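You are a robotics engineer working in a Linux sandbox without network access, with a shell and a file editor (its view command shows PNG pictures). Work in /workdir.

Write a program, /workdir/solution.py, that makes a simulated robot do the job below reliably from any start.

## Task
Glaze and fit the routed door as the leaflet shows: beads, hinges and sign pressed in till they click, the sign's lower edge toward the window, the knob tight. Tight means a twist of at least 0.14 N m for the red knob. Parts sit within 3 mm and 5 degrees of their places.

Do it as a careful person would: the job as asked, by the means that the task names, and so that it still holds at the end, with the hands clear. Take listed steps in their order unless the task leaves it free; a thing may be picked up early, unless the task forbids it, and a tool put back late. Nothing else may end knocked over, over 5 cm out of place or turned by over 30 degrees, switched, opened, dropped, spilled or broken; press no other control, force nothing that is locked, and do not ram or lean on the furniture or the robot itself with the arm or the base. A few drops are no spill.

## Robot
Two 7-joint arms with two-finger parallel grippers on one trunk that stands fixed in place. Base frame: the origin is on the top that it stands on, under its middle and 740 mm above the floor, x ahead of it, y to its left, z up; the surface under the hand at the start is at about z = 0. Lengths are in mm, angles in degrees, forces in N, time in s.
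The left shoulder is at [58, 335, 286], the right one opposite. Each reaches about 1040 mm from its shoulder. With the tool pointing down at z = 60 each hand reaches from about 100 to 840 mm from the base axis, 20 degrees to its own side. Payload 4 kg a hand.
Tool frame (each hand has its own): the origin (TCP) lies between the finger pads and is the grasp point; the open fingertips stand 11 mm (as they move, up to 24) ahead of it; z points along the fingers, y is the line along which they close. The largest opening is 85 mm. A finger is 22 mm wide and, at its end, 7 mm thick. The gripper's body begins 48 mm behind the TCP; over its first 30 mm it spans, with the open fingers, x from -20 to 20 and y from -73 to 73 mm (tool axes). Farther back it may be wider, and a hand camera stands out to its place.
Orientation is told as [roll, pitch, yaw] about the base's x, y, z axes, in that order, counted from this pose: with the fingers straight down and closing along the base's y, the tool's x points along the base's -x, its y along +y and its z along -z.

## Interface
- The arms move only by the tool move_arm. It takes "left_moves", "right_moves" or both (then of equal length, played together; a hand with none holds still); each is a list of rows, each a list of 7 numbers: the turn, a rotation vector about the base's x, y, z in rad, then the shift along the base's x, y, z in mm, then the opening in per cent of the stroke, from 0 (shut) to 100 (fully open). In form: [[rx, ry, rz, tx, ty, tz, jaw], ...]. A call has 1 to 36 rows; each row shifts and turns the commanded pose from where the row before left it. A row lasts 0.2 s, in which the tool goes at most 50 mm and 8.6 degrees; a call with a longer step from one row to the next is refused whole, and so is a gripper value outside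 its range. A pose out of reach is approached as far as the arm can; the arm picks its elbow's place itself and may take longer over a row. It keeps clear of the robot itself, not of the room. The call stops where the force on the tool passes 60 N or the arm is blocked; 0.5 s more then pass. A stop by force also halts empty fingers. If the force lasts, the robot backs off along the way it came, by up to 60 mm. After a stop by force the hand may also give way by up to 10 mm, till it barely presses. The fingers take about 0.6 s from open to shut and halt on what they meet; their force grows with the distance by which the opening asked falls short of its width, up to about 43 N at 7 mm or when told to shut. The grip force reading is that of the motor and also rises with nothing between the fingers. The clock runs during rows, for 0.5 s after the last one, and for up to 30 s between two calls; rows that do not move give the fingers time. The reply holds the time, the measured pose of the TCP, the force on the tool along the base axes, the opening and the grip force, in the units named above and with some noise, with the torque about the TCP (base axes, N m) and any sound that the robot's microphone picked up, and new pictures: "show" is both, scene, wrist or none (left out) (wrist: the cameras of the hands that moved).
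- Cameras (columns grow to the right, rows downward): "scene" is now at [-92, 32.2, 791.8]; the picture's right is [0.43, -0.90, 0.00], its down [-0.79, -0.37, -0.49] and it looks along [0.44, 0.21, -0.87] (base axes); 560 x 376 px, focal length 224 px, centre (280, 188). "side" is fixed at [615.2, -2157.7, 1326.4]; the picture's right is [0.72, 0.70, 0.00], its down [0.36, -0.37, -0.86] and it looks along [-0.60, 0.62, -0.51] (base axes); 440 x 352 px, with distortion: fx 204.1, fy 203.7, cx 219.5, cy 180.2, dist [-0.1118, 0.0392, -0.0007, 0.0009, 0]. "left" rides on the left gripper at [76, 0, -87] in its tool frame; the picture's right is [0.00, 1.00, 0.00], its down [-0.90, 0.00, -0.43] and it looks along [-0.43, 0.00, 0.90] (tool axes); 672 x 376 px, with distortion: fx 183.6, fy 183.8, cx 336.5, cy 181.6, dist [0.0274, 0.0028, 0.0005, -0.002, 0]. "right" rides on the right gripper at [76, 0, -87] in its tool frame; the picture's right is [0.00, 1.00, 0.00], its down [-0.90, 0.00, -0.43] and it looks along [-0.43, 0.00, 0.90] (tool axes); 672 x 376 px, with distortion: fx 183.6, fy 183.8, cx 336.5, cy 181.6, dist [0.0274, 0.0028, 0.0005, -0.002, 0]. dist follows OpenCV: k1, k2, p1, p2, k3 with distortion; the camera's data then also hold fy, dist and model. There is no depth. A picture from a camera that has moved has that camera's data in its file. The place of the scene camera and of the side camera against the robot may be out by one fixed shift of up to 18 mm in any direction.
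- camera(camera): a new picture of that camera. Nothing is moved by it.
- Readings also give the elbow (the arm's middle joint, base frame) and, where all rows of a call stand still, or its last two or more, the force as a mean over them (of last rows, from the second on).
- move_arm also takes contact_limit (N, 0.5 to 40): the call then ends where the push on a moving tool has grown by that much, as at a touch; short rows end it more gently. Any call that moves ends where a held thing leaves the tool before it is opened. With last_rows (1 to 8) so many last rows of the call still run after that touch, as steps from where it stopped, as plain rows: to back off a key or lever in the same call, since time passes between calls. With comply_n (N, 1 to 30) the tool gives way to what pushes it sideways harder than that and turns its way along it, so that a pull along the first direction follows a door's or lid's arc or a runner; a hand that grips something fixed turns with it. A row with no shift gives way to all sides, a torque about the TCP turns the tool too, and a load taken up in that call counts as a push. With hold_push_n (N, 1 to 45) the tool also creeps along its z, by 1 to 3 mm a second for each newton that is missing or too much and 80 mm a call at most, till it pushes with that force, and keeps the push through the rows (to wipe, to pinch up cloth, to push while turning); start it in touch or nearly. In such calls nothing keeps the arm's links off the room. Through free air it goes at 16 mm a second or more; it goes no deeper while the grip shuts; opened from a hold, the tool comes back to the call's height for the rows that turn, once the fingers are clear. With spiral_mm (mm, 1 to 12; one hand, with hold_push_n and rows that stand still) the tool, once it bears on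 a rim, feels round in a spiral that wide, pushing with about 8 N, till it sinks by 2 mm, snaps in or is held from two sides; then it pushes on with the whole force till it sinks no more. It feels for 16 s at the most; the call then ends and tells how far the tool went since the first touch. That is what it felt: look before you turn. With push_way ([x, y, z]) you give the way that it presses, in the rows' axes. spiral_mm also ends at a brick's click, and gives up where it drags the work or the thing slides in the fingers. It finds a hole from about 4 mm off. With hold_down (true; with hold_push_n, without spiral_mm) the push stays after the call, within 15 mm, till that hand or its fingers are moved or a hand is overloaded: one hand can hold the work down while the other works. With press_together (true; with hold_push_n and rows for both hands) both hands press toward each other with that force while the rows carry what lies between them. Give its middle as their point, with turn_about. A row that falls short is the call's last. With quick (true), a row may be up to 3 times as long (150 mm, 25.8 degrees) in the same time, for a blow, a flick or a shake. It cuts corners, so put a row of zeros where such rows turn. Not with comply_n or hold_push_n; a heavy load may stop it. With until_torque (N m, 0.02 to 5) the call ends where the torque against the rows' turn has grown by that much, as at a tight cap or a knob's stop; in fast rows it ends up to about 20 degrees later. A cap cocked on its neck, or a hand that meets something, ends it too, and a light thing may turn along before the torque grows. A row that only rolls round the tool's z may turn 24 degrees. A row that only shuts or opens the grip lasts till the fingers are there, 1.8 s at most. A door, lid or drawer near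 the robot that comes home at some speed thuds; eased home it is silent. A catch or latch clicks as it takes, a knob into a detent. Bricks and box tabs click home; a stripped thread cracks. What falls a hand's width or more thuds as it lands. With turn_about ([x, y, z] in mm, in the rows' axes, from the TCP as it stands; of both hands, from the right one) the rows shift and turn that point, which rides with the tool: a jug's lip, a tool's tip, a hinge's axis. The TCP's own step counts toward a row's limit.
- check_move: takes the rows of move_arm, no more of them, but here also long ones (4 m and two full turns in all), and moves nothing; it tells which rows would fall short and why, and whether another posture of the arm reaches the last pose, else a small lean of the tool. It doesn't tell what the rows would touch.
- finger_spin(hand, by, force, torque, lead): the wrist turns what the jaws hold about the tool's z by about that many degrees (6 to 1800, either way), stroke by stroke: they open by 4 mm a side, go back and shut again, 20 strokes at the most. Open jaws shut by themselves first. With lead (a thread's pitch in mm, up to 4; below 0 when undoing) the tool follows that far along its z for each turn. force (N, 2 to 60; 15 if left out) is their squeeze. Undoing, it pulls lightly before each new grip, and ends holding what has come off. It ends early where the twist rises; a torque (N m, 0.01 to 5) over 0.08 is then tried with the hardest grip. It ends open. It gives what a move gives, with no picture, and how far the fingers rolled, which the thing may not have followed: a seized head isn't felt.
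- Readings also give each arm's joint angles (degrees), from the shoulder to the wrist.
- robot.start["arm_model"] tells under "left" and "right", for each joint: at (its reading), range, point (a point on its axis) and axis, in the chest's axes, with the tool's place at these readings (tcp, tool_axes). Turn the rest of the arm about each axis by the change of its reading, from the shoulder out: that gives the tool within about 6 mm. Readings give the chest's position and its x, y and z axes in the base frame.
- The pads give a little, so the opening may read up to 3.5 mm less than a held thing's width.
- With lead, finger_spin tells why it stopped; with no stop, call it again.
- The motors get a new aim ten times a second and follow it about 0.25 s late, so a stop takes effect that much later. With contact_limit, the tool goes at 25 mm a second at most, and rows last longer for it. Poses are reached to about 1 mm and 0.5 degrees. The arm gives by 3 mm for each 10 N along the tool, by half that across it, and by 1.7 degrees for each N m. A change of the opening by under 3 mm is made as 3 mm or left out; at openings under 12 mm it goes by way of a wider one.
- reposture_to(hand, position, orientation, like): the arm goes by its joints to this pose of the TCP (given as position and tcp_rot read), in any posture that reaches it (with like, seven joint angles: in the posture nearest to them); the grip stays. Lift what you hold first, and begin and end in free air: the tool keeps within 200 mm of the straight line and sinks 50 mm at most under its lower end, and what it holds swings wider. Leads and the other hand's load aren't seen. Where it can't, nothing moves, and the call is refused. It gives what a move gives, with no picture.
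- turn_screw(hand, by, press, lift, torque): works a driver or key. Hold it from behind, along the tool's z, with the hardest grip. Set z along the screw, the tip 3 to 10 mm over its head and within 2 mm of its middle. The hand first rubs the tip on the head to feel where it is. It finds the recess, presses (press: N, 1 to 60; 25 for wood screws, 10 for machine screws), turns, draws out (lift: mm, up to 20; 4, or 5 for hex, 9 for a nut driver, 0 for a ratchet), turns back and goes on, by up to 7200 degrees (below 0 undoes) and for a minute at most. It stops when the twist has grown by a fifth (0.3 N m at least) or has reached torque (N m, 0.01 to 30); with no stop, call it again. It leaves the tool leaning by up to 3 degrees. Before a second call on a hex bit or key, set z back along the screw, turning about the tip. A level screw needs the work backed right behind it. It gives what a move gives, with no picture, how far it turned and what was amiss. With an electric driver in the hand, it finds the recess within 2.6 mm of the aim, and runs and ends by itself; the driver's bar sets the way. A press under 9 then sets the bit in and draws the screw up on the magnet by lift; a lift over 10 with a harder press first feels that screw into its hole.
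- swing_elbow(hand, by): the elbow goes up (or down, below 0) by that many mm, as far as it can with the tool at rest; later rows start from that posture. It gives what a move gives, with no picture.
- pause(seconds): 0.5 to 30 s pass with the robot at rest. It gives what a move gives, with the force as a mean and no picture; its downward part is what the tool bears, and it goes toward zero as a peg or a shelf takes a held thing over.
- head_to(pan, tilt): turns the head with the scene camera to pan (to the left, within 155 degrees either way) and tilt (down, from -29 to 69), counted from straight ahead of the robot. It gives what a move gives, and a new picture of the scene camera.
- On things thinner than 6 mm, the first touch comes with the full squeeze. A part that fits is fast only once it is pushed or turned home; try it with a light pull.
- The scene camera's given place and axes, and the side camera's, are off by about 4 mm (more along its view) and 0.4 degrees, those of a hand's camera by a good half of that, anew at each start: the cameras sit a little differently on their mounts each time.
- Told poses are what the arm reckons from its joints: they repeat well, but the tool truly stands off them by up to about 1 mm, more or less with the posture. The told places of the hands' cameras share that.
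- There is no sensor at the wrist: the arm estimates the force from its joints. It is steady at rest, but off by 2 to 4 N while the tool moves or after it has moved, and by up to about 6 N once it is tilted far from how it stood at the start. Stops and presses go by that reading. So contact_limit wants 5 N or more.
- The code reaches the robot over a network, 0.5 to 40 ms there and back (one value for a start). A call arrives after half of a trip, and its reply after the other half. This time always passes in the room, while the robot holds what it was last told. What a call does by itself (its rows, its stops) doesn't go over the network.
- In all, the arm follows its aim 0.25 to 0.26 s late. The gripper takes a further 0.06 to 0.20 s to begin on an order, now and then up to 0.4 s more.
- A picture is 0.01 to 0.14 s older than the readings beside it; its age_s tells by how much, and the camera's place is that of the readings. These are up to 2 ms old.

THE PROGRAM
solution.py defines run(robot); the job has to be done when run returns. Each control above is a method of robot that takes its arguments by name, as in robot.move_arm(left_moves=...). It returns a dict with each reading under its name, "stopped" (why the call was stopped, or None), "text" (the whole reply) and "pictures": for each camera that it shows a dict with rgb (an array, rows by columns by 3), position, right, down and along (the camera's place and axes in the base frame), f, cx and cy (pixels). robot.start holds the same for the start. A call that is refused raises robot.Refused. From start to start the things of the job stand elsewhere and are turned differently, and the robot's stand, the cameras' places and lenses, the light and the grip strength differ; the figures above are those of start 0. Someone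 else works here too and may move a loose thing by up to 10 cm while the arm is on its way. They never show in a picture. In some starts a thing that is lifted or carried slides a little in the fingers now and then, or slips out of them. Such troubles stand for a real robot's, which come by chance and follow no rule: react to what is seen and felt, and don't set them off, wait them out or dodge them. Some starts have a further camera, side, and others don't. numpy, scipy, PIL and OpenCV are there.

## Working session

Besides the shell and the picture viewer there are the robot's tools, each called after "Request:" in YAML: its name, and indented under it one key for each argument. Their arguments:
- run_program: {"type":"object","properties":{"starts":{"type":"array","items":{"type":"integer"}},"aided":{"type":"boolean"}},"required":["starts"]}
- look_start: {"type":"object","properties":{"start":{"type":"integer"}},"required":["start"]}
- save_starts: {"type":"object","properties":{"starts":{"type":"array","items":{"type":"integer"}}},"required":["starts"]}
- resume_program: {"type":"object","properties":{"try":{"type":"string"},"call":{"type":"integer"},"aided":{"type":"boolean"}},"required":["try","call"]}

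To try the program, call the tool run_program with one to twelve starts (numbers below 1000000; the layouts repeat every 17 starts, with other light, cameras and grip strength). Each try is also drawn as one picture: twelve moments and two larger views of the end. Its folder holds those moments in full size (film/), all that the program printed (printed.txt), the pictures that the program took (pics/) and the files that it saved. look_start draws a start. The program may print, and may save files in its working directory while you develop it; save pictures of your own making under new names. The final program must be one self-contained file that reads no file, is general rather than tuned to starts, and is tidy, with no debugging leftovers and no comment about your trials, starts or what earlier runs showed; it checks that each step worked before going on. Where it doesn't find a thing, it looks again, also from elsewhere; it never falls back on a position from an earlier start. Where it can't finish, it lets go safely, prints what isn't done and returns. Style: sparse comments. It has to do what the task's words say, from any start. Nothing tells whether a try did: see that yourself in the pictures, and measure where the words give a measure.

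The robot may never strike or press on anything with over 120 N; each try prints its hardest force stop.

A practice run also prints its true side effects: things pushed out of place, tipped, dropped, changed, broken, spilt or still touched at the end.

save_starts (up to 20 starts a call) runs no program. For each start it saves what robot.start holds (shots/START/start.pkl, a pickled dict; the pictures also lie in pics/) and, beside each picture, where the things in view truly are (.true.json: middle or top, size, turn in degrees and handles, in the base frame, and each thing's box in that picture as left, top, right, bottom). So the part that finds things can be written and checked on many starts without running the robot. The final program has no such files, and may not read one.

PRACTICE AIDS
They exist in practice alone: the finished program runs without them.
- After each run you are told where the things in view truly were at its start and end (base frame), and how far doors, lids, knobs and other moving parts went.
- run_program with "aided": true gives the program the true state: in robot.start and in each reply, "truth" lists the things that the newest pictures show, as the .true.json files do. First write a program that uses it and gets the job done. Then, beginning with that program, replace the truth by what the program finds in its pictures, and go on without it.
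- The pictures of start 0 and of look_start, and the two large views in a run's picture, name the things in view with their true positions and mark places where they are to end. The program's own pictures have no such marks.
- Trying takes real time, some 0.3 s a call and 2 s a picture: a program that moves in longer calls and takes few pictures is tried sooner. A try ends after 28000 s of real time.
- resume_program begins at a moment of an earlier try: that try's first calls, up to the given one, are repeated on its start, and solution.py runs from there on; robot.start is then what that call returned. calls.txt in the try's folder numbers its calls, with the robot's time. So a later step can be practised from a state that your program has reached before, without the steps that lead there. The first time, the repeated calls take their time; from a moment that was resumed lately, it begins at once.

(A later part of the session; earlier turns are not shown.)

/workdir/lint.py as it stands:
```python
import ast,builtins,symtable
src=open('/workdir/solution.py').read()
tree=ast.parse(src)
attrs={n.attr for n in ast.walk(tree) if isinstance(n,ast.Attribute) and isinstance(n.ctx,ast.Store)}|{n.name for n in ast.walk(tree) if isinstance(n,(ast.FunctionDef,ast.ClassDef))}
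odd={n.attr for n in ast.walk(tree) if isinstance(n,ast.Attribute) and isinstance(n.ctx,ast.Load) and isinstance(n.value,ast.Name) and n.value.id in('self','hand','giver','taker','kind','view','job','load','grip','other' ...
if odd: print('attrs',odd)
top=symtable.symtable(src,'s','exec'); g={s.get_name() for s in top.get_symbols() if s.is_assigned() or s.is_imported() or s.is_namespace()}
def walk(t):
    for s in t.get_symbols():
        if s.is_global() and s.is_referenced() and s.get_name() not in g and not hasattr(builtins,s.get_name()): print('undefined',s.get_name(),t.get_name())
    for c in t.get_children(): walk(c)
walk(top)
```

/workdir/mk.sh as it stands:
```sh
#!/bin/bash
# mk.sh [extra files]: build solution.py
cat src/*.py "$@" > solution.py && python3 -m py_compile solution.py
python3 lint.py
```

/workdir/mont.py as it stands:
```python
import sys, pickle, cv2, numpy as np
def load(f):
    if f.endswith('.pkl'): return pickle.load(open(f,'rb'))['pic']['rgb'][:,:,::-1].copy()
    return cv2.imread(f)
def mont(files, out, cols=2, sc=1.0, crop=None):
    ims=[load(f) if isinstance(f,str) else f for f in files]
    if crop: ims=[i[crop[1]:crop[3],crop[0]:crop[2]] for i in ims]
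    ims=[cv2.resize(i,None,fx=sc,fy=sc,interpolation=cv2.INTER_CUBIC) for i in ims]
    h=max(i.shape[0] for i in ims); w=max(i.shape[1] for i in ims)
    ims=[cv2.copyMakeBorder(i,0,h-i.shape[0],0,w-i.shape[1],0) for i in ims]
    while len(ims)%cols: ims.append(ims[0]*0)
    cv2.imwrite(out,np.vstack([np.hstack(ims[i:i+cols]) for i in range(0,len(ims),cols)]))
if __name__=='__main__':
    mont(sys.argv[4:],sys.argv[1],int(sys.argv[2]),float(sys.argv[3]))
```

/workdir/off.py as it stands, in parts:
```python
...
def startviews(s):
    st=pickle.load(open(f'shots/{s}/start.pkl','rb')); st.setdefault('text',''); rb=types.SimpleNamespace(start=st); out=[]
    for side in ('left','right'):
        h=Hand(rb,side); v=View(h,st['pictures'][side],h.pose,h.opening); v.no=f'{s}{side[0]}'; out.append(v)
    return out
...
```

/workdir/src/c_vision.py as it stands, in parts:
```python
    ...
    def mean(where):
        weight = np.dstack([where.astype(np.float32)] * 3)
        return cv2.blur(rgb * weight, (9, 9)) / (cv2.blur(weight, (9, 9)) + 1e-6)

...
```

```bash
cd /workdir && cat off.py | head -60; ls shots | tr '\n' ' '; cat dev.py | head -80
```

```text
import glob, pickle, sys, types, time
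exec(''.join(open(f).read() for f in sorted(glob.glob('src/*.py'))))
np.set_printoptions(precision=2, suppress=True, linewidth=170)
class FH:
    def __init__(s, side): s.side=side; s.mount=np.eye(4); s.gains=None
def loadv(d, nos=None, mounts=True):
    H={s:FH(s) for s in ('left','right')}; out=[]
    for f in sorted(glob.glob(d+'/v[0-9]*.pkl')):
        no=int(f[-7:-4])
        if nos is not None and no not in nos: continue
        r=pickle.load(open(f,'rb')); H[r['side']].gains=r.get('gains',H[r['side']].gains); v=View(H[r['side']],r['pic'],r['tool'],r['opening']); v.no=no; v.truth=r['truth']; v.rec=r; out.append(v)
        if mounts: H[r['side']].mount=r['mount']
    return out
def mosaic(views, frame, xs, ys, cell, z=0):
    ch=Chart(frame,xs,ys,cell); P=apply(frame,ch.grid+(0,0,z)); best=np.zeros(P.shape[:2]); im=np.zeros(P.shape,np.uint8)
    for v in views:
        uv=v.pixels(P); w=v.sees(uv)/np.linalg.norm(P-v.pose[:3,3],axis=-1); m=w>best
        im[m]=sample(v.rgb,uv)[m]; best=np.maximum(best,w)
    return im[::-1,::-1,::-1].copy()
def overlay(v, items, sc=2, crop=None):
    im=v.rgb[...,::-1].copy(); im[~v.seen]=(im[~v.seen]*.6+(40,0,0)).astype(np.uint8)
    im=cv2.resize(im,None,fx=sc,fy=sc,interpolation=cv2.INTER_CUBIC); allp=[]
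    for shape,T in items:
        pts=shape.outline(apply(inv(T),v.pose[:3,3]))[0] if isinstance(shape,Shape) else shape
        for p in (v.pixels(apply(T,pts))+.5)*sc-.5:
            cv2.circle(im,tuple(np.clip(p,-99,9999).round().astype(int)),1,(255,0,255),-1); allp.append(p)
    if crop:
        allp=np.array(allp); allp=allp[(allp>0).all(1)&(allp<im.shape[1::-1]).all(1)]
        c=np.clip(((allp.min(0)+allp.max(0))/2).astype(int)-crop*sc//2,0,np.array(im.shape[1::-1])-crop*sc); im=im[c[1]:c[1]+crop*sc,c[0]:c[0]+crop*sc]
    cv2.putText(im,str(getattr(v,'no','')),(3,14),0,.5,(255,255,255)); return im
from mont import mont
ML=shift(4.18,-1.11,3.49)@spin(np.radians((.18,-.16,-.22))); MR=shift(-.31,.07,-2.39)@spin(np.radians((-.25,.05,0)))
def oldv(files,hand,opening=0):
    out=[]
    for f in files:
        d=pickle.load(open(f,'rb')); T=shift(*d['p']); T[:3,:3]=d['R']; v=View(hand,d['pic'],T,opening); v.no=f[-6:-4]; out.append(v)
    return out
def wire(v,S,T,sc=5,crop=100):
    eye=apply(inv(T),v.pose[:3,3]); ray=unit(eye-S.points)
    vis=(((ray*S.normals1).sum(1)>0)|((ray*S.normals2).sum(1)>0))&(S.hit(eye,S.points)>.997)
    return overlay(v,[(S.points[vis],T)],sc,crop)
def startviews(s):
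    st=pickle.load(open(f'shots/{s}/start.pkl','rb')); st.setdefault('text',''); rb=types.SimpleNamespace(start=st); out=[]
    for side in ('left','right'):
        h=Hand(rb,side); v=View(h,st['pictures'][side],h.pose,h.opening); v.no=f'{s}{side[0]}'; out.append(v)
    return out
def things(s):
    import json; out={}
    for f in glob.glob(f'shots/{s}/pics/*.true.json'):
        for t in json.load(open(f))['things']: out[(t['name'],tuple(t['centre']))]=t
    return list(out.values())

KINDS={k.name:k for k,_ in STEPS}
def offset_deg(T): return np.r_[T[:3,3],np.degrees(rotvec(T))]
def marked(v):
    if v.rec.get('door') is not None:
        off=~grown(v.drawn(DOOR,v.rec['door']),2); v.masks['brass']=filled(v.masks['brass']|(v.masks['gleam']&off))
    return v
0 1 10 11 12 13 14 15 16 17 18 19 2 20 2000 2001 2002 2003 2004 2005 2006 2007 2008 2009 2010 2011 2012 2013 2014 2015 2016 2017 2018 2019 21 22 23 24 25 26 27 28 29 3 30 31 32 33 34 35 36 4 5 6 7 8 9 

import pickle as _pk, time as _tm
_count = [0]; _now = [0.0]
def _picture(self):
    reply = self.call(self.still(1), show='wrist')
    _count[0] += 1
    _pk.dump(dict(pic=reply['pictures'][self.side], side=self.side, tool=self.pose, opening=self.opening, truth=reply.get('truth'), mount=self.mount, gains=self.gains,
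                  load=self.load and (self.load.kind.name, self.load.pose), door=_job[0].room and _job[0].room.door), open(f'v{_count[0]:03d}.pkl', 'wb'))
    v = View(self, reply['pictures'][self.side], self.pose, self.opening); v.no = _count[0]
    return v
Hand.picture = _picture
np.set_printoptions(precision=2, suppress=True, linewidth=200)
_log = open('trace.txt', 'w'); _calls = [0]; _job = [None]
def trace(*a):
    print(f'[{_calls[0]} {_now[0]:.0f}s cpu{_tm.process_time():.0f} w{(_tm.time() - _t0) / 60:.0f}]', *[f'{x:.2f}' if isinstance(x, float) else x for x in a], file=_log, flush=True)
def offset_deg(T):
    return np.r_[T[:3, 3], np.degrees(rotvec(T))]
_note = Hand.note
_t0 = _tm.time(); _bad = [0]
def _note2(self, reply, rows=None):
    _now[0] = reply.get('time_s', 0); _calls[0] += 1
    for l in reply['text'].splitlines():
        if not l.startswith(('left_', 'right_', 'left joints', 'right joints', 'chest', 'head', 'time_s', 'stopped in row', 'stops so', 'fingers rolled', 'strokes', 'left hand out of', 'right hand out of', 'hardest press')): trace('   >>', l[:200])
    if _tm.time() - _t0 > 4500 or _bad[0] > 200: trace('GUARD'); raise SystemExit('dev guard')
    return _note(self, reply, rows)
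Hand.note = _note2
_cf = Hand.can_follow
def _cf2(self, poses):
    self.checked = 'refused'; ok = _cf(self, poses); _calls[0] += 1
    _bad[0] += not ok
    if _bad[0] > 200: trace('GUARD'); raise SystemExit('dev guard')
    if not ok: trace('   check', self.side, poses[-1][:3, 3], 'lean', lean(poses[-1]), self.checked[:300].replace('\n', ' | '))
    return ok
Hand.can_follow = _cf2
_init = Job.__init__
def _init2(self, robot):
    _job[0] = self; _init(self, robot); _calls[0] = 0
Job.__init__ = _init2
_cal = Job.calibrate
def _cal2(self, hand):
    _cal(self, hand); r = self.room
    trace('calibrated', hand.side, offset_deg(hand.mount), 'door', offset_deg(r.door), 'leaflets', [offset_deg(inv(r.door) @ T)[[0, 1, 5]] for T in r.leaflets], 'walls', [round(d - n @ r.door[:3, 3]) for n, d in r.walls])
Job.calibrate = _cal2
_fit = Job.fit
def _fit2(self, kind, target):
    n = len(self.room.parts); r = self.room
    _pk.dump(dict(start={k: v for k, v in _start[0].items() if k != 'pictures'}, time=_now[0], n=n, count=_count[0], door=r.door, leaflets=r.leaflets, walls=r.walls, tops=r.relief.tops, frame=r.chart.frame,
                  hands=[dict(mount=h.mount, gains=h.gains, jaw=h.jaw, parked=h.parked, aim=h.aim) for h in self.hands],
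                  views=[(v.no, np.packbits(v.seen)) for v in self.views]), open(f'state{n}.pkl', 'wb'))
    trace('STEP', n, kind.name)
    return _fit(self, kind, target)
Job.fit = _fit2
_start = [None]; _run = run
def run(robot):
    _start[0] = robot.start
    _run(robot); trace('END')
def restore(robot, folder, n):
    s = _pk.load(open(f'/workdir/runs/{folder}/state{n}.pkl', 'rb')); _start[0] = robot.start = {**s['start'], **robot.start}
    job = Job(robot); _count[0] = 500
    for h, d in zip(job.hands, s['hands']): h.__dict__.update(d)
    for no, seen in s['views']:
        r = _pk.load(open(f'/workdir/runs/{folder}/v{no:03d}.pkl', 'rb')); v = View(job.hands[r['side'] == 'right'], r['pic'], r['tool'], r['opening']); v.no = no
        v.seen = np.unpackbits(seen)[:v.seen.size].reshape(v.seen.shape) > 0; job.views.append(v)
    room = job.room = Room(s['frame'], job.views[:2], [h.shoulder for h in job.hands]); room.door, room.leaflets, room.walls = s['door'], s['leaflets'], s['walls']
    room.relief = Relief(room.chart, job.views[:2], job.views[:2], room.known()); room.relief.tops = s["tops"]; room.relief.halo = 30 - 5 * cv2.distanceTransform((s["tops"] < 60).astype(np.uint8), cv2.DIST_L2, 3).clip(0, 6)
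    todo = [(kind, target) for kind, targets in STEPS for target in targets]; room.parts = todo[:n]; job.kind = todo[n][0]
    for v in job.views: job.mark(v)
    return job, todo[n:]
_travel = Job.travel
def _travel2(self, hand, goal):
    _travel(self, hand, goal)
    if abs(hand.joints[2]) > 60: trace('   joints', hand.side, hand.pose[:3, 3].round(), hand.joints.round())
Job.travel = _travel2
```

```bash
cd /workdir && cat > t47.py <<'E'
from off import *
import os
rows=[]
for s in sorted(map(int,os.listdir('shots'))):
    if not os.path.exists(f'shots/{s}/start.pkl'): continue
    st=pickle.load(open(f'shots/{s}/start.pkl','rb'))
    r=[s]
    for v in startviews(s):
        g=v.hand.gains; raw=st['pictures'][v.hand.side]['rgb'].astype(np.float32)
        grey=raw.mean(2); lap=np.abs(cv2.Laplacian(grey,cv2.CV_32F))
        noise=np.median(lap); e=np.abs(np.diff(grey,axis=1)); e3=np.abs(grey[:,3:]-grey[:,:-3])
        sharp=np.percentile(e,99.7)/np.percentile(e3,99.7)
        r+=[g.mean(),g[0]/g[2],noise,sharp]
    rows.append(r)
rows=np.array(rows)
for r in rows: print(int(r[0]), int(r[0])%17, r[1:5].round(2), r[5:].round(2))
E
python3 t47.py
```

```text
0 0 [1.14 1.01 1.67 0.46] [0.9  0.91 2.67 0.49]
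1 1 [0.99 0.98 2.33 0.41] [1.05 0.95 2.   0.53]
2 2 [1.11 1.04 1.67 0.45] [0.91 1.02 3.67 0.65]
3 3 [1.15 0.99 4.67 0.51] [1.03 0.9  5.33 0.41]
4 4 [1.33 0.98 3.67 0.5 ] [1.03 0.94 4.67 0.54]
5 5 [0.95 1.02 2.   0.46] [0.86 0.92 3.67 0.49]
6 6 [0.97 1.   5.   0.54] [0.91 0.86 2.33 0.59]
7 7 [1.22 1.04 4.67 0.41] [1.03 0.97 2.33 0.41]
8 8 [1.24 0.92 3.67 0.55] [0.86 0.96 2.67 0.57]
9 9 [1.24 0.95 2.67 0.45] [0.91 0.99 2.   0.51]
10 10 [0.9  0.94 4.   0.59] [0.92 0.99 4.67 0.66]
11 11 [1.01 0.95 4.33 0.52] [1.04 0.94 4.   0.64]
12 12 [1.1  0.94 2.33 0.54] [1.05 1.09 3.   0.56]
13 13 [0.96 0.95 2.33 0.45] [1.02 0.99 3.   0.54]
14 14 [1.14 0.93 2.   0.48] [0.93 0.93 5.67 0.41]
15 15 [0.98 0.99 3.67 0.49] [0.95 0.93 5.33 0.63]
16 16 [1.09 1.   5.67 0.51] [0.88 1.   6.   0.51]
17 0 [0.97 0.99 2.   0.46] [0.96 1.   5.33 0.49]
18 1 [1.18 0.92 2.67 0.45] [1.08 1.   3.33 0.48]
19 2 [0.9  0.92 2.   0.5 ] [0.97 0.95 3.67 0.49]
20 3 [1.27 0.92 3.33 0.57] [1.02 0.94 6.33 0.55]
21 4 [0.99 0.99 2.33 0.44] [0.84 0.91 2.   0.5 ]
22 5 [1.13 1.   1.67 0.42] [0.97 1.02 5.   0.59]
23 6 [1.29 0.91 2.   0.49] [0.92 0.94 2.   0.44]
24 7 [1.1  0.88 4.   0.44] [0.88 0.96 3.   0.41]
25 8 [1.27 0.95 2.33 0.63] [0.94 0.98 2.67 0.45]
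26 9 [1.06 0.98 2.   0.39] [0.98 0.96 2.   0.48]
27 10 [0.97 0.94 2.67 0.47] [0.99 0.93 2.   0.4 ]
28 11 [1.14 0.91 3.67 0.41] [0.85 0.93 3.   0.56]
29 12 [1.04 0.95 2.   0.42] [1.36 0.91 2.33 0.48]
30 13 [0.98 1.03 3.33 0.45] [0.97 0.99 2.33 0.47]
31 14 [0.88 0.93 2.33 0.48] [1.04 0.93 5.   0.58]
32 15 [0.95 0.98 4.67 0.42] [1.05 0.91 3.33 0.48]
33 16 [1.28 0.9  1.67 0.45] [1.03 1.15 2.33 0.43]
34 0 [0.99 1.06 5.   0.45] [1.06 0.96 4.33 0.44]
35 1 [1.09 1.01 4.   0.55] [0.98 0.99 4.33 0.47]
36 2 [1.18 0.97 4.   0.53] [0.89 0.97 4.67 0.51]
2000 11 [1.14 0.88 2.   0.5 ] [1.08 0.97 2.33 0.43]
2001 12 [1.12 0.94 4.   0.47] [1.24 0.97 2.   0.45]
2002 13 [1.06 0.9  1.67 0.45] [0.97 0.93 2.33 0.53]
2003 14 [0.87 0.97 2.33 0.41] [1.02 1.03 3.67 0.48]
2004 15 [1.21 0.82 2.33 0.45] [1.1  0.97 2.33 0.47]
2005 16 [1.02 0.98 1.67 0.44] [0.99 0.98 4.67 0.43]
2006 0 [1.28 0.95 4.   0.52] [1.14 0.92 3.33 0.42]
2007 1 [1.27 0.93 2.67 0.41] [1.11 0.94 4.33 0.56]
2008 2 [1.11 0.91 3.33 0.51] [0.93 0.92 3.   0.61]
2009 3 [1.27 0.95 5.67 0.52] [0.87 0.89 5.67 0.46]
2010 4 [1.06 0.93 2.   0.4 ] [0.9  0.93 4.   0.43]
2011 5 [0.93 0.96 4.33 0.44] [0.85 1.02 3.33 0.55]
2012 6 [1.3  0.92 2.   0.44] [1.   0.87 3.67 0.51]
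2013 7 [1.03 1.01 2.33 0.51] [0.9  0.96 2.67 0.44]
2014 8 [1.42 0.92 1.67 0.4 ] [0.97 0.93 2.67 0.61]
2015 9 [1.   0.93 3.67 0.46] [0.97 0.84 2.33 0.55]
2016 10 [1.14 0.92 3.33 0.57] [1.16 0.9  4.   0.58]
2017 11 [1.08 0.95 2.   0.56] [0.86 0.96 3.33 0.46]
2018 12 [1.24 1.02 2.67 0.45] [1.14 1.02 3.67 0.63]
2019 13 [1.03 0.9  1.67 0.47] [0.98 1.02 3.   0.41]
```

```bash
cd /workdir && ./mk.sh dev.py
```

```text
(no output)
```

Request:
run_program:
  starts: [2014,2004,2015,2009,2003,2011,2012,2006,2017,2001,2016,2005]

```text
start 2014: the program ran to its end; ended at 896 s after 478 calls; force stops 0; side effects: none; picture: runs/041_start2014/film.png
truly, at the start (base frame, mm): window pane middle [273.0, 454.0, 22.0], turned -171.0 degrees; long glazing bead middle [345.0, 13.0, 9.0], turned -2.0 degrees; long glazing bead middle [386.0, -46.0, 9.0], turned 9.0 degrees; short glazing bead middle [500.0, -188.0, 6.0], turned 52.0 degrees; short glazing bead middle [375.0, -108.0, 6.0], turned 75.0 degrees; first aid sign middle [137.0, -15.0, 6.0], turned -140.0 degrees; knock-in hinge middle [471.0, 410.0, 13.0], turned 157.0 degrees; knock-in hinge middle [276.0, 595.0, 13.0], turned 63.0 degrees; red knob middle [378.0, -167.0, 16.0], turned -145.0 degrees; leaflet middle [615.0, 153.0, 133.0], turned -93.0 degrees; hinge block middle [390.0, 600.0, 8.0], turned -90.0 degrees; pane rest middle [295.0, 477.0, 7.0], turned 13.0 degrees; routed door frame middle [350.0, 210.0, 21.0], turned -90.0 degrees; end board middle [360.0, -266.0, 46.0], turned -90.0 degrees; end board middle [360.0, -310.0, 46.0], turned -90.0 degrees
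truly, at the end (base frame, mm): window pane middle [349.0, 209.0, 21.0], turned 90.0 degrees; long glazing bead middle [402.0, 209.0, 25.0], turned 90.0 degrees; long glazing bead middle [297.0, 209.0, 25.0], turned 90.0 degrees; short glazing bead middle [349.0, 120.0, 25.0], turned -90.0 degrees; short glazing bead middle [350.0, 298.0, 25.0], turned -90.0 degrees; first aid sign middle [350.0, 332.0, 27.0], turned -90.0 degrees; knock-in hinge middle [436.0, 294.0, 31.0], turned -90.0 degrees; knock-in hinge middle [436.0, 124.0, 31.0], turned -90.0 degrees; red knob middle [270.0, 209.0, 40.0], turned 149.0 degrees; guard rail middle [245.0, -680.0, 6.0], turned 0.0 degrees; guard rail middle [200.0, -585.0, 6.0], turned 0.0 degrees; plain side middle [360.0, -486.0, 41.0], turned 180.0 degrees; guard rail middle [200.0, -775.0, 6.0], turned 0.0 degrees; hinge block middle [390.0, 600.0, 8.0], turned -90.0 degrees; pane rest middle [295.0, 477.0, 7.0], turned 13.0 degrees; hinge side middle [360.0, -435.0, 47.0], turned 180.0 degrees

start 2004: the program ran to its end; ended at 1068 s after 571 calls; force stops 0; side effects: none; picture: runs/041_start2004/film.png
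truly, at the start (base frame, mm): window pane middle [712.0, 298.0, 16.0], turned 33.0 degrees; long glazing bead middle [146.0, 14.0, 9.0], turned -34.0 degrees; long glazing bead middle [165.0, 318.0, 6.0], turned 51.0 degrees; short glazing bead middle [306.0, -206.0, 6.0], turned 68.0 degrees; first aid sign middle [-20.0, 152.0, 6.0], turned -15.0 degrees; knock-in hinge middle [482.0, 585.0, 13.0], turned -15.0 degrees; knock-in hinge middle [671.0, 539.0, 13.0], turned 42.0 degrees; red knob middle [243.0, -151.0, 16.0], turned -19.0 degrees; leaflet middle [492.0, 9.0, 133.0], turned -135.0 degrees; pane rest middle [516.0, 368.0, 7.0], turned -45.0 degrees; routed door frame middle [325.0, 184.0, 21.0], turned -135.0 degrees; hinge block middle [643.0, 405.0, 8.0], turned -129.0 degrees
truly, at the end (base frame, mm): window pane middle [326.0, 183.0, 21.0], turned -135.0 degrees; knock-in hinge middle [446.0, 182.0, 31.0], turned -135.0 degrees; knock-in hinge middle [326.0, 62.0, 31.0], turned -135.0 degrees; leaflet middle [492.0, 9.0, 133.0], turned -135.0 degrees; end board middle [-4.0, -160.0, 46.0], turned -135.0 degrees; routed door frame middle [325.0, 183.0, 21.0], turned -135.0 degrees; end board middle [-35.0, -191.0, 46.0], turned -135.0 degrees; grooved shelf middle [-66.0, -222.0, 42.0], turned -135.0 degrees; board stand middle [-82.0, -238.0, 15.0], turned -135.0 degrees; grooved shelf middle [-98.0, -253.0, 42.0], turned -135.0 degrees

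start 2015: the program ran to its end; ended at 1083 s after 572 calls; force stops 0; side effects: none; picture: runs/041_start2015/film.png
truly, at the start (base frame, mm): window pane middle [277.0, 408.0, 22.0], turned -170.0 degrees; long glazing bead middle [307.0, -44.0, 9.0], turned -5.0 degrees; long glazing bead middle [330.0, -100.0, 9.0], turned 0.0 degrees; short glazing bead middle [341.0, -182.0, 6.0], turned -137.0 degrees; short glazing bead middle [160.0, -125.0, 6.0], turned 68.0 degrees; knock-in hinge middle [154.0, 597.0, 13.0], turned -130.0 degrees; knock-in hinge middle [456.0, 569.0, 13.0], turned -164.0 degrees; red knob middle [423.0, -145.0, 16.0], turned 139.0 degrees; leaflet middle [555.0, 111.0, 133.0], turned -87.0 degrees; hinge block middle [340.0, 550.0, 8.0], turned -90.0 degrees; routed door frame middle [300.0, 160.0, 21.0], turned -90.0 degrees; pane rest middle [301.0, 433.0, 7.0], turned 21.0 degrees; end board middle [310.0, -316.0, 46.0], turned -90.0 degrees
truly, at the end (base frame, mm): window pane middle [301.0, 159.0, 21.0], turned 90.0 degrees; long glazing bead middle [353.0, 159.0, 25.0], turned 90.0 degrees; long glazing bead middle [249.0, 160.0, 25.0], turned 90.0 degrees; short glazing bead middle [301.0, 249.0, 25.0], turned -90.0 degrees; short glazing bead middle [301.0, 70.0, 25.0], turned 90.0 degrees; first aid sign middle [301.0, 283.0, 27.0], turned -90.0 degrees; knock-in hinge middle [387.0, 74.0, 31.0], turned -90.0 degrees; knock-in hinge middle [387.0, 244.0, 31.0], turned -90.0 degrees; red knob middle [221.0, 160.0, 40.0], turned 71.0 degrees; hinge block middle [340.0, 550.0, 8.0], turned -90.0 degrees; pane rest middle [301.0, 433.0, 7.0], turned 21.0 degrees; plain side middle [310.0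, -536.0, 41.0], turned 180.0 degrees; hinge side middle [310.0, -485.0, 47.0], turned 180.0 degrees; guard rail middle [150.0, -635.0, 6.0], turned 0.0 degrees; guard rail middle [195.0, -730.0, 6.0], turned 0.0 degrees; grooved shelf middle [310.0, -448.0, 42.0], turned -90.0 degrees

start 2009: the program ran to its end; ended at 971 s after 534 calls; force stops 0; side effects: none; picture: runs/041_start2009/film.png
truly, at the start (base frame, mm): window pane middle [173.0, 585.0, 16.0], turned -66.0 degrees; long glazing bead middle [364.0, 99.0, 9.0], turned -6.0 degrees; long glazing bead middle [356.0, 1.0, 9.0], turned 10.0 degrees; short glazing bead middle [279.0, -77.0, 6.0], turned 121.0 degrees; short glazing bead middle [488.0, 8.0, 6.0], turned -2.0 degrees; first aid sign middle [208.0, 92.0, 6.0], turned -172.0 degrees; knock-in hinge middle [280.0, 751.0, 13.0], turned -143.0 degrees; knock-in hinge middle [565.0, 658.0, 13.0], turned 20.0 degrees; red knob middle [193.0, -42.0, 16.0], turned 118.0 degrees; hinge block middle [390.0, 700.0, 8.0], turned -90.0 degrees; pane rest middle [294.0, 575.0, 7.0], turned 22.0 degrees; end board middle [360.0, -166.0, 46.0], turned -90.0 degrees; end board middle [360.0, -210.0, 46.0], turned -90.0 degrees; leaflet middle [604.0, 321.0, 133.0], turned -90.0 degrees; routed door frame middle [350.0, 310.0, 21.0], turned -90.0 degrees; grooved shelf middle [360.0, -254.0, 42.0], turned -90.0 degrees
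truly, at the end (base frame, mm): window pane middle [351.0, 309.0, 21.0], turned -90.0 degrees; long glazing bead middle [403.0, 309.0, 25.0], turned -90.0 degrees; long glazing bead middle [299.0, 309.0, 25.0], turned 90.0 degrees; short glazing bead middle [351.0, 220.0, 25.0], turned -90.0 degrees; short glazing bead middle [351.0, 398.0, 25.0], turned -90.0 degrees; first aid sign middle [351.0, 432.0, 27.0], turned -90.0 degrees; knock-in hinge middle [437.0, 394.0, 31.0], turned -90.0 degrees; knock-in hinge middle [437.0, 224.0, 31.0], turned -89.0 degrees; red knob middle [271.0, 309.0, 40.0], turned 1.0 degrees; guard rail middle [200.0, -675.0, 6.0], turned 0.0 degrees; guard rail middle [245.0, -580.0, 6.0], turned 0.0 degrees; pane rest middle [294.0, 575.0, 7.0], turned 22.0 degrees; hinge block middle [390.0, 700.0, 8.0], turned -90.0 degrees; guard rail middle [200.0, -485.0, 6.0], turned 0.0 degrees; door rest middle [360.0, -845.0, 9.0], turned 0.0 degrees; plain side middle [360.0, -386.0, 41.0], turned 180.0 degrees

start 2003: the program ran to its end; ended at 1314 s after 725 calls; force stops 0; side effects: none; picture: runs/041_start2003/film.png
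truly, at the start (base frame, mm): window pane middle [512.0, 569.0, 21.0], turned 177.0 degrees; long glazing bead middle [295.0, 131.0, 6.0], turned -177.0 degrees; long glazing bead middle [340.0, 45.0, 6.0], turned -177.0 degrees; short glazing bead middle [397.0, -33.0, 6.0], turned -113.0 degrees; short glazing bead middle [165.0, -82.0, 6.0], turned 114.0 degrees; first aid sign middle [78.0, 114.0, 6.0], turned 135.0 degrees; knock-in hinge middle [181.0, 402.0, 13.0], turned -86.0 degrees; knock-in hinge middle [307.0, 827.0, 13.0], turned 81.0 degrees; red knob middle [238.0, -18.0, 16.0], turned -86.0 degrees; end board middle [360.0, -166.0, 46.0], turned -90.0 degrees; end board middle [360.0, -210.0, 46.0], turned -90.0 degrees; routed door frame middle [350.0, 310.0, 21.0], turned -90.0 degrees; pane rest middle [447.0, 551.0, 7.0], turned -2.0 degrees; leaflet middle [603.0, 225.0, 133.0], turned -87.0 degrees; grooved shelf middle [360.0, -254.0, 42.0], turned -90.0 degrees; grooved shelf middle [360.0, -298.0, 42.0], turned -90.0 degrees
truly, at the end (base frame, mm): window pane middle [351.0, 309.0, 21.0], turned 90.0 degrees; long glazing bead middle [403.0, 309.0, 25.0], turned 90.0 degrees; long glazing bead middle [299.0, 309.0, 25.0], turned 90.0 degrees; short glazing bead middle [351.0, 398.0, 25.0], turned -90.0 degrees; short glazing bead middle [350.0, 220.0, 25.0], turned 90.0 degrees; first aid sign middle [351.0, 432.0, 27.0], turned -90.0 degrees; knock-in hinge middle [437.0, 394.0, 31.0], turned -90.0 degrees; knock-in hinge middle [437.0, 224.0, 31.0], turned -90.0 degrees; red knob middle [271.0, 309.0, 40.0], turned 29.0 degrees; guard rail middle [200.0, -675.0, 6.0], turned 0.0 degrees; guard rail middle [245.0, -580.0, 6.0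], turned 0.0 degrees; hinge block middle [390.0, 700.0, 8.0], turned -90.0 degrees; guard rail middle [200.0, -485.0, 6.0], turned 0.0 degrees; pane rest middle [447.0, 551.0, 7.0], turned -2.0 degrees; door rest middle [360.0, -845.0, 9.0], turned 0.0 degrees; plain side middle [360.0, -386.0, 41.0], turned 180.0 degrees

start 2011: the program ran to its end; ended at 999 s after 540 calls; force stops 0; side effects: none; picture: runs/041_start2011/film.png
truly, at the start (base frame, mm): window pane middle [250.0, 552.0, 21.0], turned -172.0 degrees; long glazing bead middle [178.0, 350.0, 6.0], turned -97.0 degrees; long glazing bead middle [124.0, 86.0, 6.0], turned -79.0 degrees; short glazing bead middle [308.0, 14.0, 6.0], turned -6.0 degrees; short glazing bead middle [419.0, -56.0, 6.0], turned 83.0 degrees; first aid sign middle [423.0, 73.0, 6.0], turned 112.0 degrees; knock-in hinge middle [214.0, 736.0, 13.0], turned 154.0 degrees; knock-in hinge middle [487.0, 592.0, 13.0], turned 88.0 degrees; red knob middle [230.0, -18.0, 16.0], turned 158.0 degrees; end board middle [360.0, -166.0, 46.0], turned -90.0 degrees; end board middle [360.0, -210.0, 46.0], turned -90.0 degrees; grooved shelf middle [360.0, -254.0, 42.0], turned -90.0 degrees; routed door frame middle [350.0, 310.0, 21.0], turned -90.0 degrees; leaflet middle [613.0, 290.0, 133.0], turned -86.0 degrees; board stand middle [360.0, -276.0, 15.0], turned -90.0 degrees; grooved shelf middle [360.0, -298.0, 42.0], turned -90.0 degrees
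truly, at the end (base frame, mm): window pane middle [351.0, 309.0, 21.0], turned 90.0 degrees; long glazing bead middle [402.0, 309.0, 25.0], turned -90.0 degrees; long glazing bead middle [298.0, 310.0, 25.0], turned 90.0 degrees; short glazing bead middle [351.0, 399.0, 25.0], turned -90.0 degrees; short glazing bead middle [350.0, 220.0, 25.0], turned -90.0 degrees; first aid sign middle [351.0, 433.0, 27.0], turned -91.0 degrees; knock-in hinge middle [436.0, 224.0, 31.0], turned -90.0 degrees; knock-in hinge middle [437.0, 394.0, 31.0], turned -91.0 degrees; red knob middle [270.0, 310.0, 40.0], turned 32.0 degrees; guard rail middle [200.0, -675.0, 6.0], turned 0.0 degrees; guard rail middle [245.0, -580.0, 6.0], turned 0.0 degrees; pane rest middle [316.0, 576.0, 7.0], turned 6.0 degrees; hinge block middle [390.0, 700.0, 8.0], turned -90.0 degrees; guard rail middle [200.0, -485.0, 6.0], turned 0.0 degrees; door rest middle [360.0, -845.0, 9.0], turned 0.0 degrees; plain side middle [360.0, -386.0, 41.0], turned 180.0 degrees

start 2012: the program ran to its end; ended at 1058 s after 544 calls; force stops 0; side effects: none; picture: runs/041_start2012/film.png
truly, at the start (base frame, mm): window pane middle [193.0, 440.0, 18.0], turned 177.0 degrees; long glazing bead middle [371.0, 20.0, 9.0], turned -1.0 degrees; long glazing bead middle [360.0, -34.0, 9.0], turned -8.0 degrees; short glazing bead middle [377.0, -126.0, 6.0], turned -158.0 degrees; short glazing bead middle [599.0, -99.0, 6.0], turned -102.0 degrees; first aid sign middle [191.0, 0.0, 6.0], turned -46.0 degrees; knock-in hinge middle [423.0, 427.0, 13.0], turned 177.0 degrees; knock-in hinge middle [502.0, 472.0, 13.0], turned 127.0 degrees; red knob middle [281.0, -163.0,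 16.0], turned -101.0 degrees; hinge block middle [390.0, 600.0, 8.0], turned -90.0 degrees; pane rest middle [284.0, 473.0, 7.0], turned 5.0 degrees; leaflet middle [613.0, 161.0, 133.0], turned -93.0 degrees; end board middle [360.0, -266.0, 46.0], turned -90.0 degrees; routed door frame middle [350.0, 210.0, 21.0], turned -90.0 degrees; end board middle [360.0, -310.0, 46.0], turned -90.0 degrees; grooved shelf middle [360.0, -354.0, 42.0], turned -90.0 degrees
truly, at the end (base frame, mm): window pane middle [350.0, 209.0, 21.0], turned 90.0 degrees; long glazing bead middle [402.0, 209.0, 25.0], turned 90.0 degrees; long glazing bead middle [298.0, 210.0, 25.0], turned 90.0 degrees; short glazing bead middle [349.0, 120.0, 25.0], turned -90.0 degrees; short glazing bead middle [350.0, 299.0, 25.0], turned 90.0 degrees; first aid sign middle [350.0, 332.0, 27.0], turned -90.0 degrees; knock-in hinge middle [437.0, 294.0, 31.0], turned -90.0 degrees; knock-in hinge middle [436.0, 124.0, 31.0], turned -90.0 degrees; red knob middle [270.0, 210.0, 40.0], turned -153.0 degrees; guard rail middle [245.0, -680.0, 6.0], turned 0.0 degrees; guard rail middle [200.0, -585.0, 6.0], turned 0.0 degrees; plain side middle [360.0, -486.0, 41.0], turned 180.0 degrees; guard rail middle [200.0, -775.0, 6.0], turned 0.0 degrees; hinge block middle [390.0, 600.0, 8.0], turned -90.0 degrees; pane rest middle [285.0, 473.0, 7.0], turned 5.0 degrees; hinge side middle [360.0, -435.0, 47.0], turned 180.0 degrees

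start 2006: the program ran to its end; ended at 1268 s after 726 calls; force stops 0; side effects: none; picture: runs/041_start2006/film.png
truly, at the start (base frame, mm): window pane middle [211.0, 521.0, 16.0], turned -84.0 degrees; long glazing bead middle [381.0, -11.0, 9.0], turned -2.0 degrees; long glazing bead middle [380.0, -44.0, 9.0], turned -2.0 degrees; short glazing bead middle [439.0, -146.0, 6.0], turned -2.0 degrees; short glazing bead middle [146.0, 16.0, 6.0], turned -74.0 degrees; first aid sign middle [349.0, -98.0, 6.0], turned 102.0 degrees; knock-in hinge middle [548.0, 580.0, 13.0], turned 109.0 degrees; red knob middle [201.0, -79.0, 16.0], turned -100.0 degrees; hinge block middle [390.0, 600.0, 8.0], turned -90.0 degrees; pane rest middle [315.0, 509.0, 7.0], turned 11.0 degrees; routed door frame middle [350.0, 210.0, 21.0], turned -90.0 degrees; leaflet middle [615.0, 177.0, 133.0], turned -87.0 degrees; end board middle [360.0, -266.0, 46.0], turned -90.0 degrees; end board middle [360.0, -310.0, 46.0], turned -90.0 degrees
truly, at the end (base frame, mm): window pane middle [350.0, 209.0, 21.0], turned 90.0 degrees; long glazing bead middle [298.0, 210.0, 25.0], turned 90.0 degrees; long glazing bead middle [402.0, 210.0, 25.0], turned 90.0 degrees; short glazing bead middle [350.0, 120.0, 25.0], turned -90.0 degrees; short glazing bead middle [350.0, 299.0, 25.0], turned -90.0 degrees; first aid sign middle [350.0, 333.0, 27.0], turned -90.0 degrees; knock-in hinge middle [437.0, 295.0, 31.0], turned -90.0 degrees; knock-in hinge middle [437.0, 124.0, 31.0], turned -90.0 degrees; red knob middle [270.0, 210.0, 40.0], turned -123.0 degrees; guard rail middle [245.0, -680.0, 6.0], turned 0.0 degrees; guard rail middle [200.0,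 -585.0, 6.0], turned 0.0 degrees; plain side middle [360.0, -486.0, 41.0], turned 180.0 degrees; guard rail middle [200.0, -775.0, 6.0], turned 0.0 degrees; hinge block middle [390.0, 600.0, 8.0], turned -90.0 degrees; pane rest middle [316.0, 509.0, 7.0], turned 10.0 degrees; hinge side middle [360.0, -435.0, 47.0], turned 180.0 degrees

start 2017: the program ran to its end; ended at 997 s after 533 calls; force stops 0; side effects: none; picture: runs/041_start2017/film.png
truly, at the start (base frame, mm): window pane middle [257.0, 462.0, 20.0], turned -171.0 degrees; long glazing bead middle [318.0, -6.0, 9.0], turned 11.0 degrees; long glazing bead middle [574.0, -58.0, 6.0], turned 164.0 degrees; short glazing bead middle [419.0, -96.0, 6.0], turned -172.0 degrees; short glazing bead middle [556.0, -241.0, 6.0], turned -108.0 degrees; first aid sign middle [143.0, 148.0, 6.0], turned 88.0 degrees; knock-in hinge middle [278.0, 592.0, 13.0], turned -98.0 degrees; knock-in hinge middle [447.0, 454.0, 13.0], turned 159.0 degrees; red knob middle [256.0, -183.0, 16.0], turned -109.0 degrees; leaflet middle [632.0, 225.0, 133.0], turned -90.0 degrees; end board middle [360.0, -266.0, 46.0], turned -90.0 degrees; pane rest middle [333.0, 490.0, 7.0], turned 1.0 degrees; routed door frame middle [350.0, 210.0, 21.0], turned -90.0 degrees; hinge block middle [390.0, 600.0, 8.0], turned -90.0 degrees; end board middle [360.0, -310.0, 46.0], turned -90.0 degrees; grooved shelf middle [360.0, -354.0, 42.0], turned -90.0 degrees
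truly, at the end (base frame, mm): window pane middle [349.0, 210.0, 21.0], turned 90.0 degrees; long glazing bead middle [297.0, 210.0, 25.0], turned 90.0 degrees; short glazing bead middle [350.0, 299.0, 25.0], turned 90.0 degrees; short glazing bead middle [349.0, 120.0, 25.0], turned -90.0 degrees; first aid sign middle [350.0, 333.0, 27.0], turned -90.0 degrees; knock-in hinge middle [436.0, 124.0, 31.0], turned -90.0 degrees; red knob middle [269.0, 210.0, 40.0], turned 59.0 degrees; guard rail middle [245.0, -680.0, 6.0], turned 0.0 degrees; guard rail middle [200.0, -585.0, 6.0], turned 0.0 degrees; plain side middle [360.0, -486.0, 41.0], turned 180.0 degrees; guard rail middle [200.0, -775.0, 6.0], turned 0.0 degrees; pane rest middle [333.0, 490.0, 7.0], turned 1.0 degrees; hinge side middle [360.0, -435.0, 47.0], turned 180.0 degrees; grooved shelf middle [360.0, -398.0, 42.0], turned -90.0 degrees; grooved shelf middle [360.0, -354.0, 42.0], turned -90.0 degrees; board stand middle [360.0, -376.0, 15.0], turned -90.0 degrees

start 2001: the program ran to its end; ended at 1072 s after 583 calls; force stops 0; side effects: none; picture: runs/041_start2001/film.png
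truly, at the start (base frame, mm): window pane middle [161.0, 697.0, 20.0], turned -68.0 degrees; long glazing bead middle [215.0, -6.0, 6.0], turned 177.0 degrees; short glazing bead middle [387.0, -46.0, 9.0], turned -82.0 degrees; short glazing bead middle [355.0, -91.0, 6.0], turned -83.0 degrees; first aid sign middle [389.0, -173.0, 6.0], turned 144.0 degrees; knock-in hinge middle [421.0, 501.0, 13.0], turned 35.0 degrees; knock-in hinge middle [404.0, 577.0, 13.0], turned 129.0 degrees; leaflet middle [511.0, 213.0, 133.0], turned -90.0 degrees; routed door frame middle [250.0, 210.0, 21.0], turned -90.0 degrees; pane rest middle [255.0, 475.0, 7.0], turned 0.0 degrees; hinge block middle [207.0, 643.0, 8.0], turned -82.0 degrees; end board middle [260.0, -266.0, 46.0], turned -90.0 degrees; end board middle [260.0, -310.0, 46.0], turned -90.0 degrees
truly, at the end (base frame, mm): window pane middle [251.0, 209.0, 21.0], turned -90.0 degrees; long glazing bead middle [302.0, 210.0, 25.0], turned -90.0 degrees; long glazing bead middle [198.0, 211.0, 25.0], turned 90.0 degrees; short glazing bead middle [249.0, 121.0, 25.0], turned -90.0 degrees; short glazing bead middle [251.0, 299.0, 25.0], turned -90.0 degrees; knock-in hinge middle [337.0, 295.0, 31.0], turned -91.0 degrees; knock-in hinge middle [336.0, 125.0, 31.0], turned -90.0 degrees; red knob middle [170.0, 211.0, 40.0], turned -93.0 degrees; plain side middle [260.0, -486.0, 41.0], turned 180.0 degrees; guard rail middle [145.0, -680.0, 6.0], turned 0.0 degrees; hinge side middle [260.0, -435.0, 47.0], turned 180.0 degrees; guard rail middle [100.0, -585.0, 6.0], turned 0.0 degrees; guard rail middle [100.0, -775.0, 6.0], turned 0.0 degrees; grooved shelf middle [260.0, -398.0, 42.0], turned -90.0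 degrees; leaflet middle [528.0, -680.0, 133.0], turned -90.0 degrees; grooved shelf middle [260.0, -354.0, 42.0], turned -90.0 degrees

start 2016: the program ran to its end; ended at 1050 s after 574 calls; force stops 0; side effects: none; picture: runs/041_start2016/film.png
truly, at the start (base frame, mm): window pane middle [343.0, 481.0, 22.0], turned -2.0 degrees; long glazing bead middle [286.0, 29.0, 6.0], turned -176.0 degrees; long glazing bead middle [177.0, 287.0, 6.0], turned 80.0 degrees; short glazing bead middle [475.0, -188.0, 6.0], turned 82.0 degrees; short glazing bead middle [421.0, -64.0, 6.0], turned -41.0 degrees; first aid sign middle [275.0, -65.0, 6.0], turned -150.0 degrees; knock-in hinge middle [339.0, 594.0, 13.0], turned 11.0 degrees; knock-in hinge middle [536.0, 638.0, 19.0], turned 94.0 degrees; red knob middle [168.0, -143.0, 16.0], turned 33.0 degrees; pane rest middle [343.0, 481.0, 7.0], turned -2.0 degrees; hinge block middle [455.0, 635.0, 8.0], turned -79.0 degrees; leaflet middle [616.0, 256.0, 133.0], turned -86.0 degrees; routed door frame middle [350.0, 210.0, 21.0], turned -90.0 degrees; end board middle [360.0, -266.0, 46.0], turned -90.0 degrees
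truly, at the end (base frame, mm): window pane middle [351.0, 210.0, 21.0], turned 90.0 degrees; long glazing bead middle [402.0, 210.0, 25.0], turned 90.0 degrees; long glazing bead middle [298.0, 211.0, 25.0], turned -90.0 degrees; short glazing bead middle [351.0, 299.0, 25.0], turned 90.0 degrees; short glazing bead middle [349.0, 121.0, 25.0], turned 90.0 degrees; first aid sign middle [351.0, 333.0, 27.0], turned -90.0 degrees; knock-in hinge middle [437.0, 295.0, 31.0], turned -90.0 degrees; knock-in hinge middle [436.0, 125.0, 31.0], turned -90.0 degrees; red knob middle [270.0, 211.0, 40.0], turned -63.0 degrees; guard rail middle [245.0, -680.0, 6.0], turned 0.0 degrees; guard rail middle [200.0, -585.0, 6.0], turned 0.0 degrees; plain side middle [360.0, -486.0, 41.0], turned 180.0 degrees; guard rail middle [200.0, -775.0, 6.0], turned 0.0 degrees; hinge side middle [360.0, -435.0, 47.0], turned 180.0 degrees; pane rest middle [343.0, 481.0, 7.0], turned -2.0 degrees; hinge block middle [455.0, 635.0, 8.0], turned -79.0 degrees

start 2005: the program ran to its end; ended at 1114 s after 578 calls; force stops 0; side effects: none; picture: runs/041_start2005/film.png
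truly, at the start (base frame, mm): window pane middle [210.0, 442.0, 22.0], turned -90.0 degrees; long glazing bead middle [175.0, -109.0, 6.0], turned 76.0 degrees; long glazing bead middle [373.0, -103.0, 6.0], turned -175.0 degrees; short glazing bead middle [376.0, -214.0, 6.0], turned 69.0 degrees; short glazing bead middle [285.0, -199.0, 6.0], turned 164.0 degrees; first aid sign middle [99.0, 55.0, 6.0], turned 24.0 degrees; knock-in hinge middle [508.0, 573.0, 13.0], turned 49.0 degrees; knock-in hinge middle [414.0, 591.0, 13.0], turned 106.0 degrees; red knob middle [549.0, -244.0, 16.0], turned -67.0 degrees; leaflet middle [560.0, 155.0, 133.0], turned -85.0 degrees; routed door frame middle [300.0, 160.0, 21.0], turned -90.0 degrees; end board middle [310.0, -316.0, 46.0], turned -90.0 degrees; pane rest middle [231.0, 420.0, 7.0], turned -1.0 degrees; end board middle [310.0, -360.0, 46.0], turned -90.0 degrees; hinge block middle [268.0, 545.0, 8.0], turned -91.0 degrees
truly, at the end (base frame, mm): window pane middle [299.0, 159.0, 21.0], turned -91.0 degrees; long glazing bead middle [351.0, 159.0, 25.0], turned 90.0 degrees; long glazing bead middle [247.0, 159.0, 25.0], turned 90.0 degrees; short glazing bead middle [299.0, 70.0, 25.0], turned -90.0 degrees; short glazing bead middle [299.0, 248.0, 25.0], turned 90.0 degrees; first aid sign middle [299.0, 282.0, 27.0], turned -90.0 degrees; knock-in hinge middle [386.0, 74.0, 31.0], turned -90.0 degrees; knock-in hinge middle [386.0, 244.0, 31.0], turned -90.0 degrees; red knob middle [219.0, 159.0, 40.0], turned -152.0 degrees; hinge block middle [268.0, 545.0, 8.0], turned -91.0 degrees; pane rest middle [231.0, 420.0, 7.0], turned -1.0 degrees; plain side middle [310.0, -536.0, 41.0], turned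 180.0 degrees; hinge side middle [310.0, -485.0, 47.0], turned 180.0 degrees; guard rail middle [150.0, -635.0, 6.0], turned 0.0 degrees; guard rail middle [195.0, -730.0, 6.0], turned 0.0 degrees; grooved shelf middle [310.0, -448.0, 42.0], turned -90.0 degrees
```

```bash
cd /workdir; cat sm.py; python3 sm.py 041 | cut -c1-190 | head -90; cat runs/041_*/printed.txt | head
```

```text
import sys,re,glob
# sm.py RUN [starts] : troubles only
for f in sorted(glob.glob(f'runs/{sys.argv[1]}_start*/trace.txt'),key=lambda f:int(re.search(r'start(\d+)',f).group(1))):
    s=re.search(r'start(\d+)',f).group(1)
    if sys.argv[2:] and s not in sys.argv[2:]: continue
    out=[]; step='-'; last=None; n=0; nchk=nhop=0
    for l in open(f):
        m=re.match(r'\[(\d+) (\d+)s cpu(\d+) w(\d+)\] +(.*)',l)
        if not m: continue
        c,t,cpu,w,txt=m.groups()
        if txt.startswith('STEP'): step=txt.split()[1]
        nchk+=txt.startswith('check'); nhop+=txt.startswith('hop ref')
        if txt.startswith(('TROUBLE','set down','GUARD')) or txt.startswith('>>') and not re.search('snap|torque asked|left the tool',txt):
            txt=re.sub(r' +',' ',txt.replace('TROUBLE ',''))[:90]
            if (step,txt)==last: n+=1; out[-1]=re.sub(r' x\d+$','',out[-1])+f' x{n}'
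            else: out.append(f'S{step}@{c} {txt}'); last=(step,txt); n=1
    print(f'== {s}: {c} calls {t}s cpu{cpu} w{w} step {step} checks {nchk} hoprefs {nhop}:', '; '.join(out))
== 2001: 583 calls 1072s cpu74 w26 step 8 checks 0 hoprefs 0: S2@177 the long bead slipped out of the left hand x2; S3@337 the short bead did not go in; S3@337 set down; S7@495 >> the left t
== 2003: 725 calls 1314s cpu116 w33 step 8 checks 0 hoprefs 0: S1@99 the long bead could not be reached; S2@230 the long bead slipped out of the right hand; S5@485 >> the left tool went sinc
== 2004: 569 calls 1068s cpu52 w26 step 8 checks 0 hoprefs 2: S7@455 set down
== 2005: 578 calls 1114s cpu55 w27 step 8 checks 0 hoprefs 0: S0@81 >> the right tool went since the first touch: [0.1, -0.2, -2.0]; S5@420 >> the right tool went since the first touch: [1.1
== 2006: 726 calls 1268s cpu94 w31 step 8 checks 0 hoprefs 0: S2@127 the long bead has moved; S2@153 the long bead slipped out of the left hand; S2@217 the long bead slipped out of the right
== 2009: 534 calls 971s cpu56 w22 step 8 checks 0 hoprefs 0: S3@225 the short bead slipped out of the left hand
== 2011: 540 calls 999s cpu57 w25 step 8 checks 0 hoprefs 0: 
== 2012: 544 calls 1058s cpu100 w24 step 8 checks 0 hoprefs 0: S3@206 the short bead could not be reached x2
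== 2014: 478 calls 896s cpu48 w21 step 8 checks 0 hoprefs 0: S6@338 the grip on the hinge failed
== 2015: 572 calls 1083s cpu106 w27 step 8 checks 0 hoprefs 0: S8@405 set down x4; S8@515 >> the right tool went since the first touch: [-2.1, 1.8, -0.7]
== 2016: 574 calls 1050s cpu63 w26 step 8 checks 0 hoprefs 0: S7@420 set down; S8@483 the knob has moved
== 2017: 533 calls 998s cpu56 w25 step 8 checks 0 hoprefs 0: S0@69 the pane has moved
```

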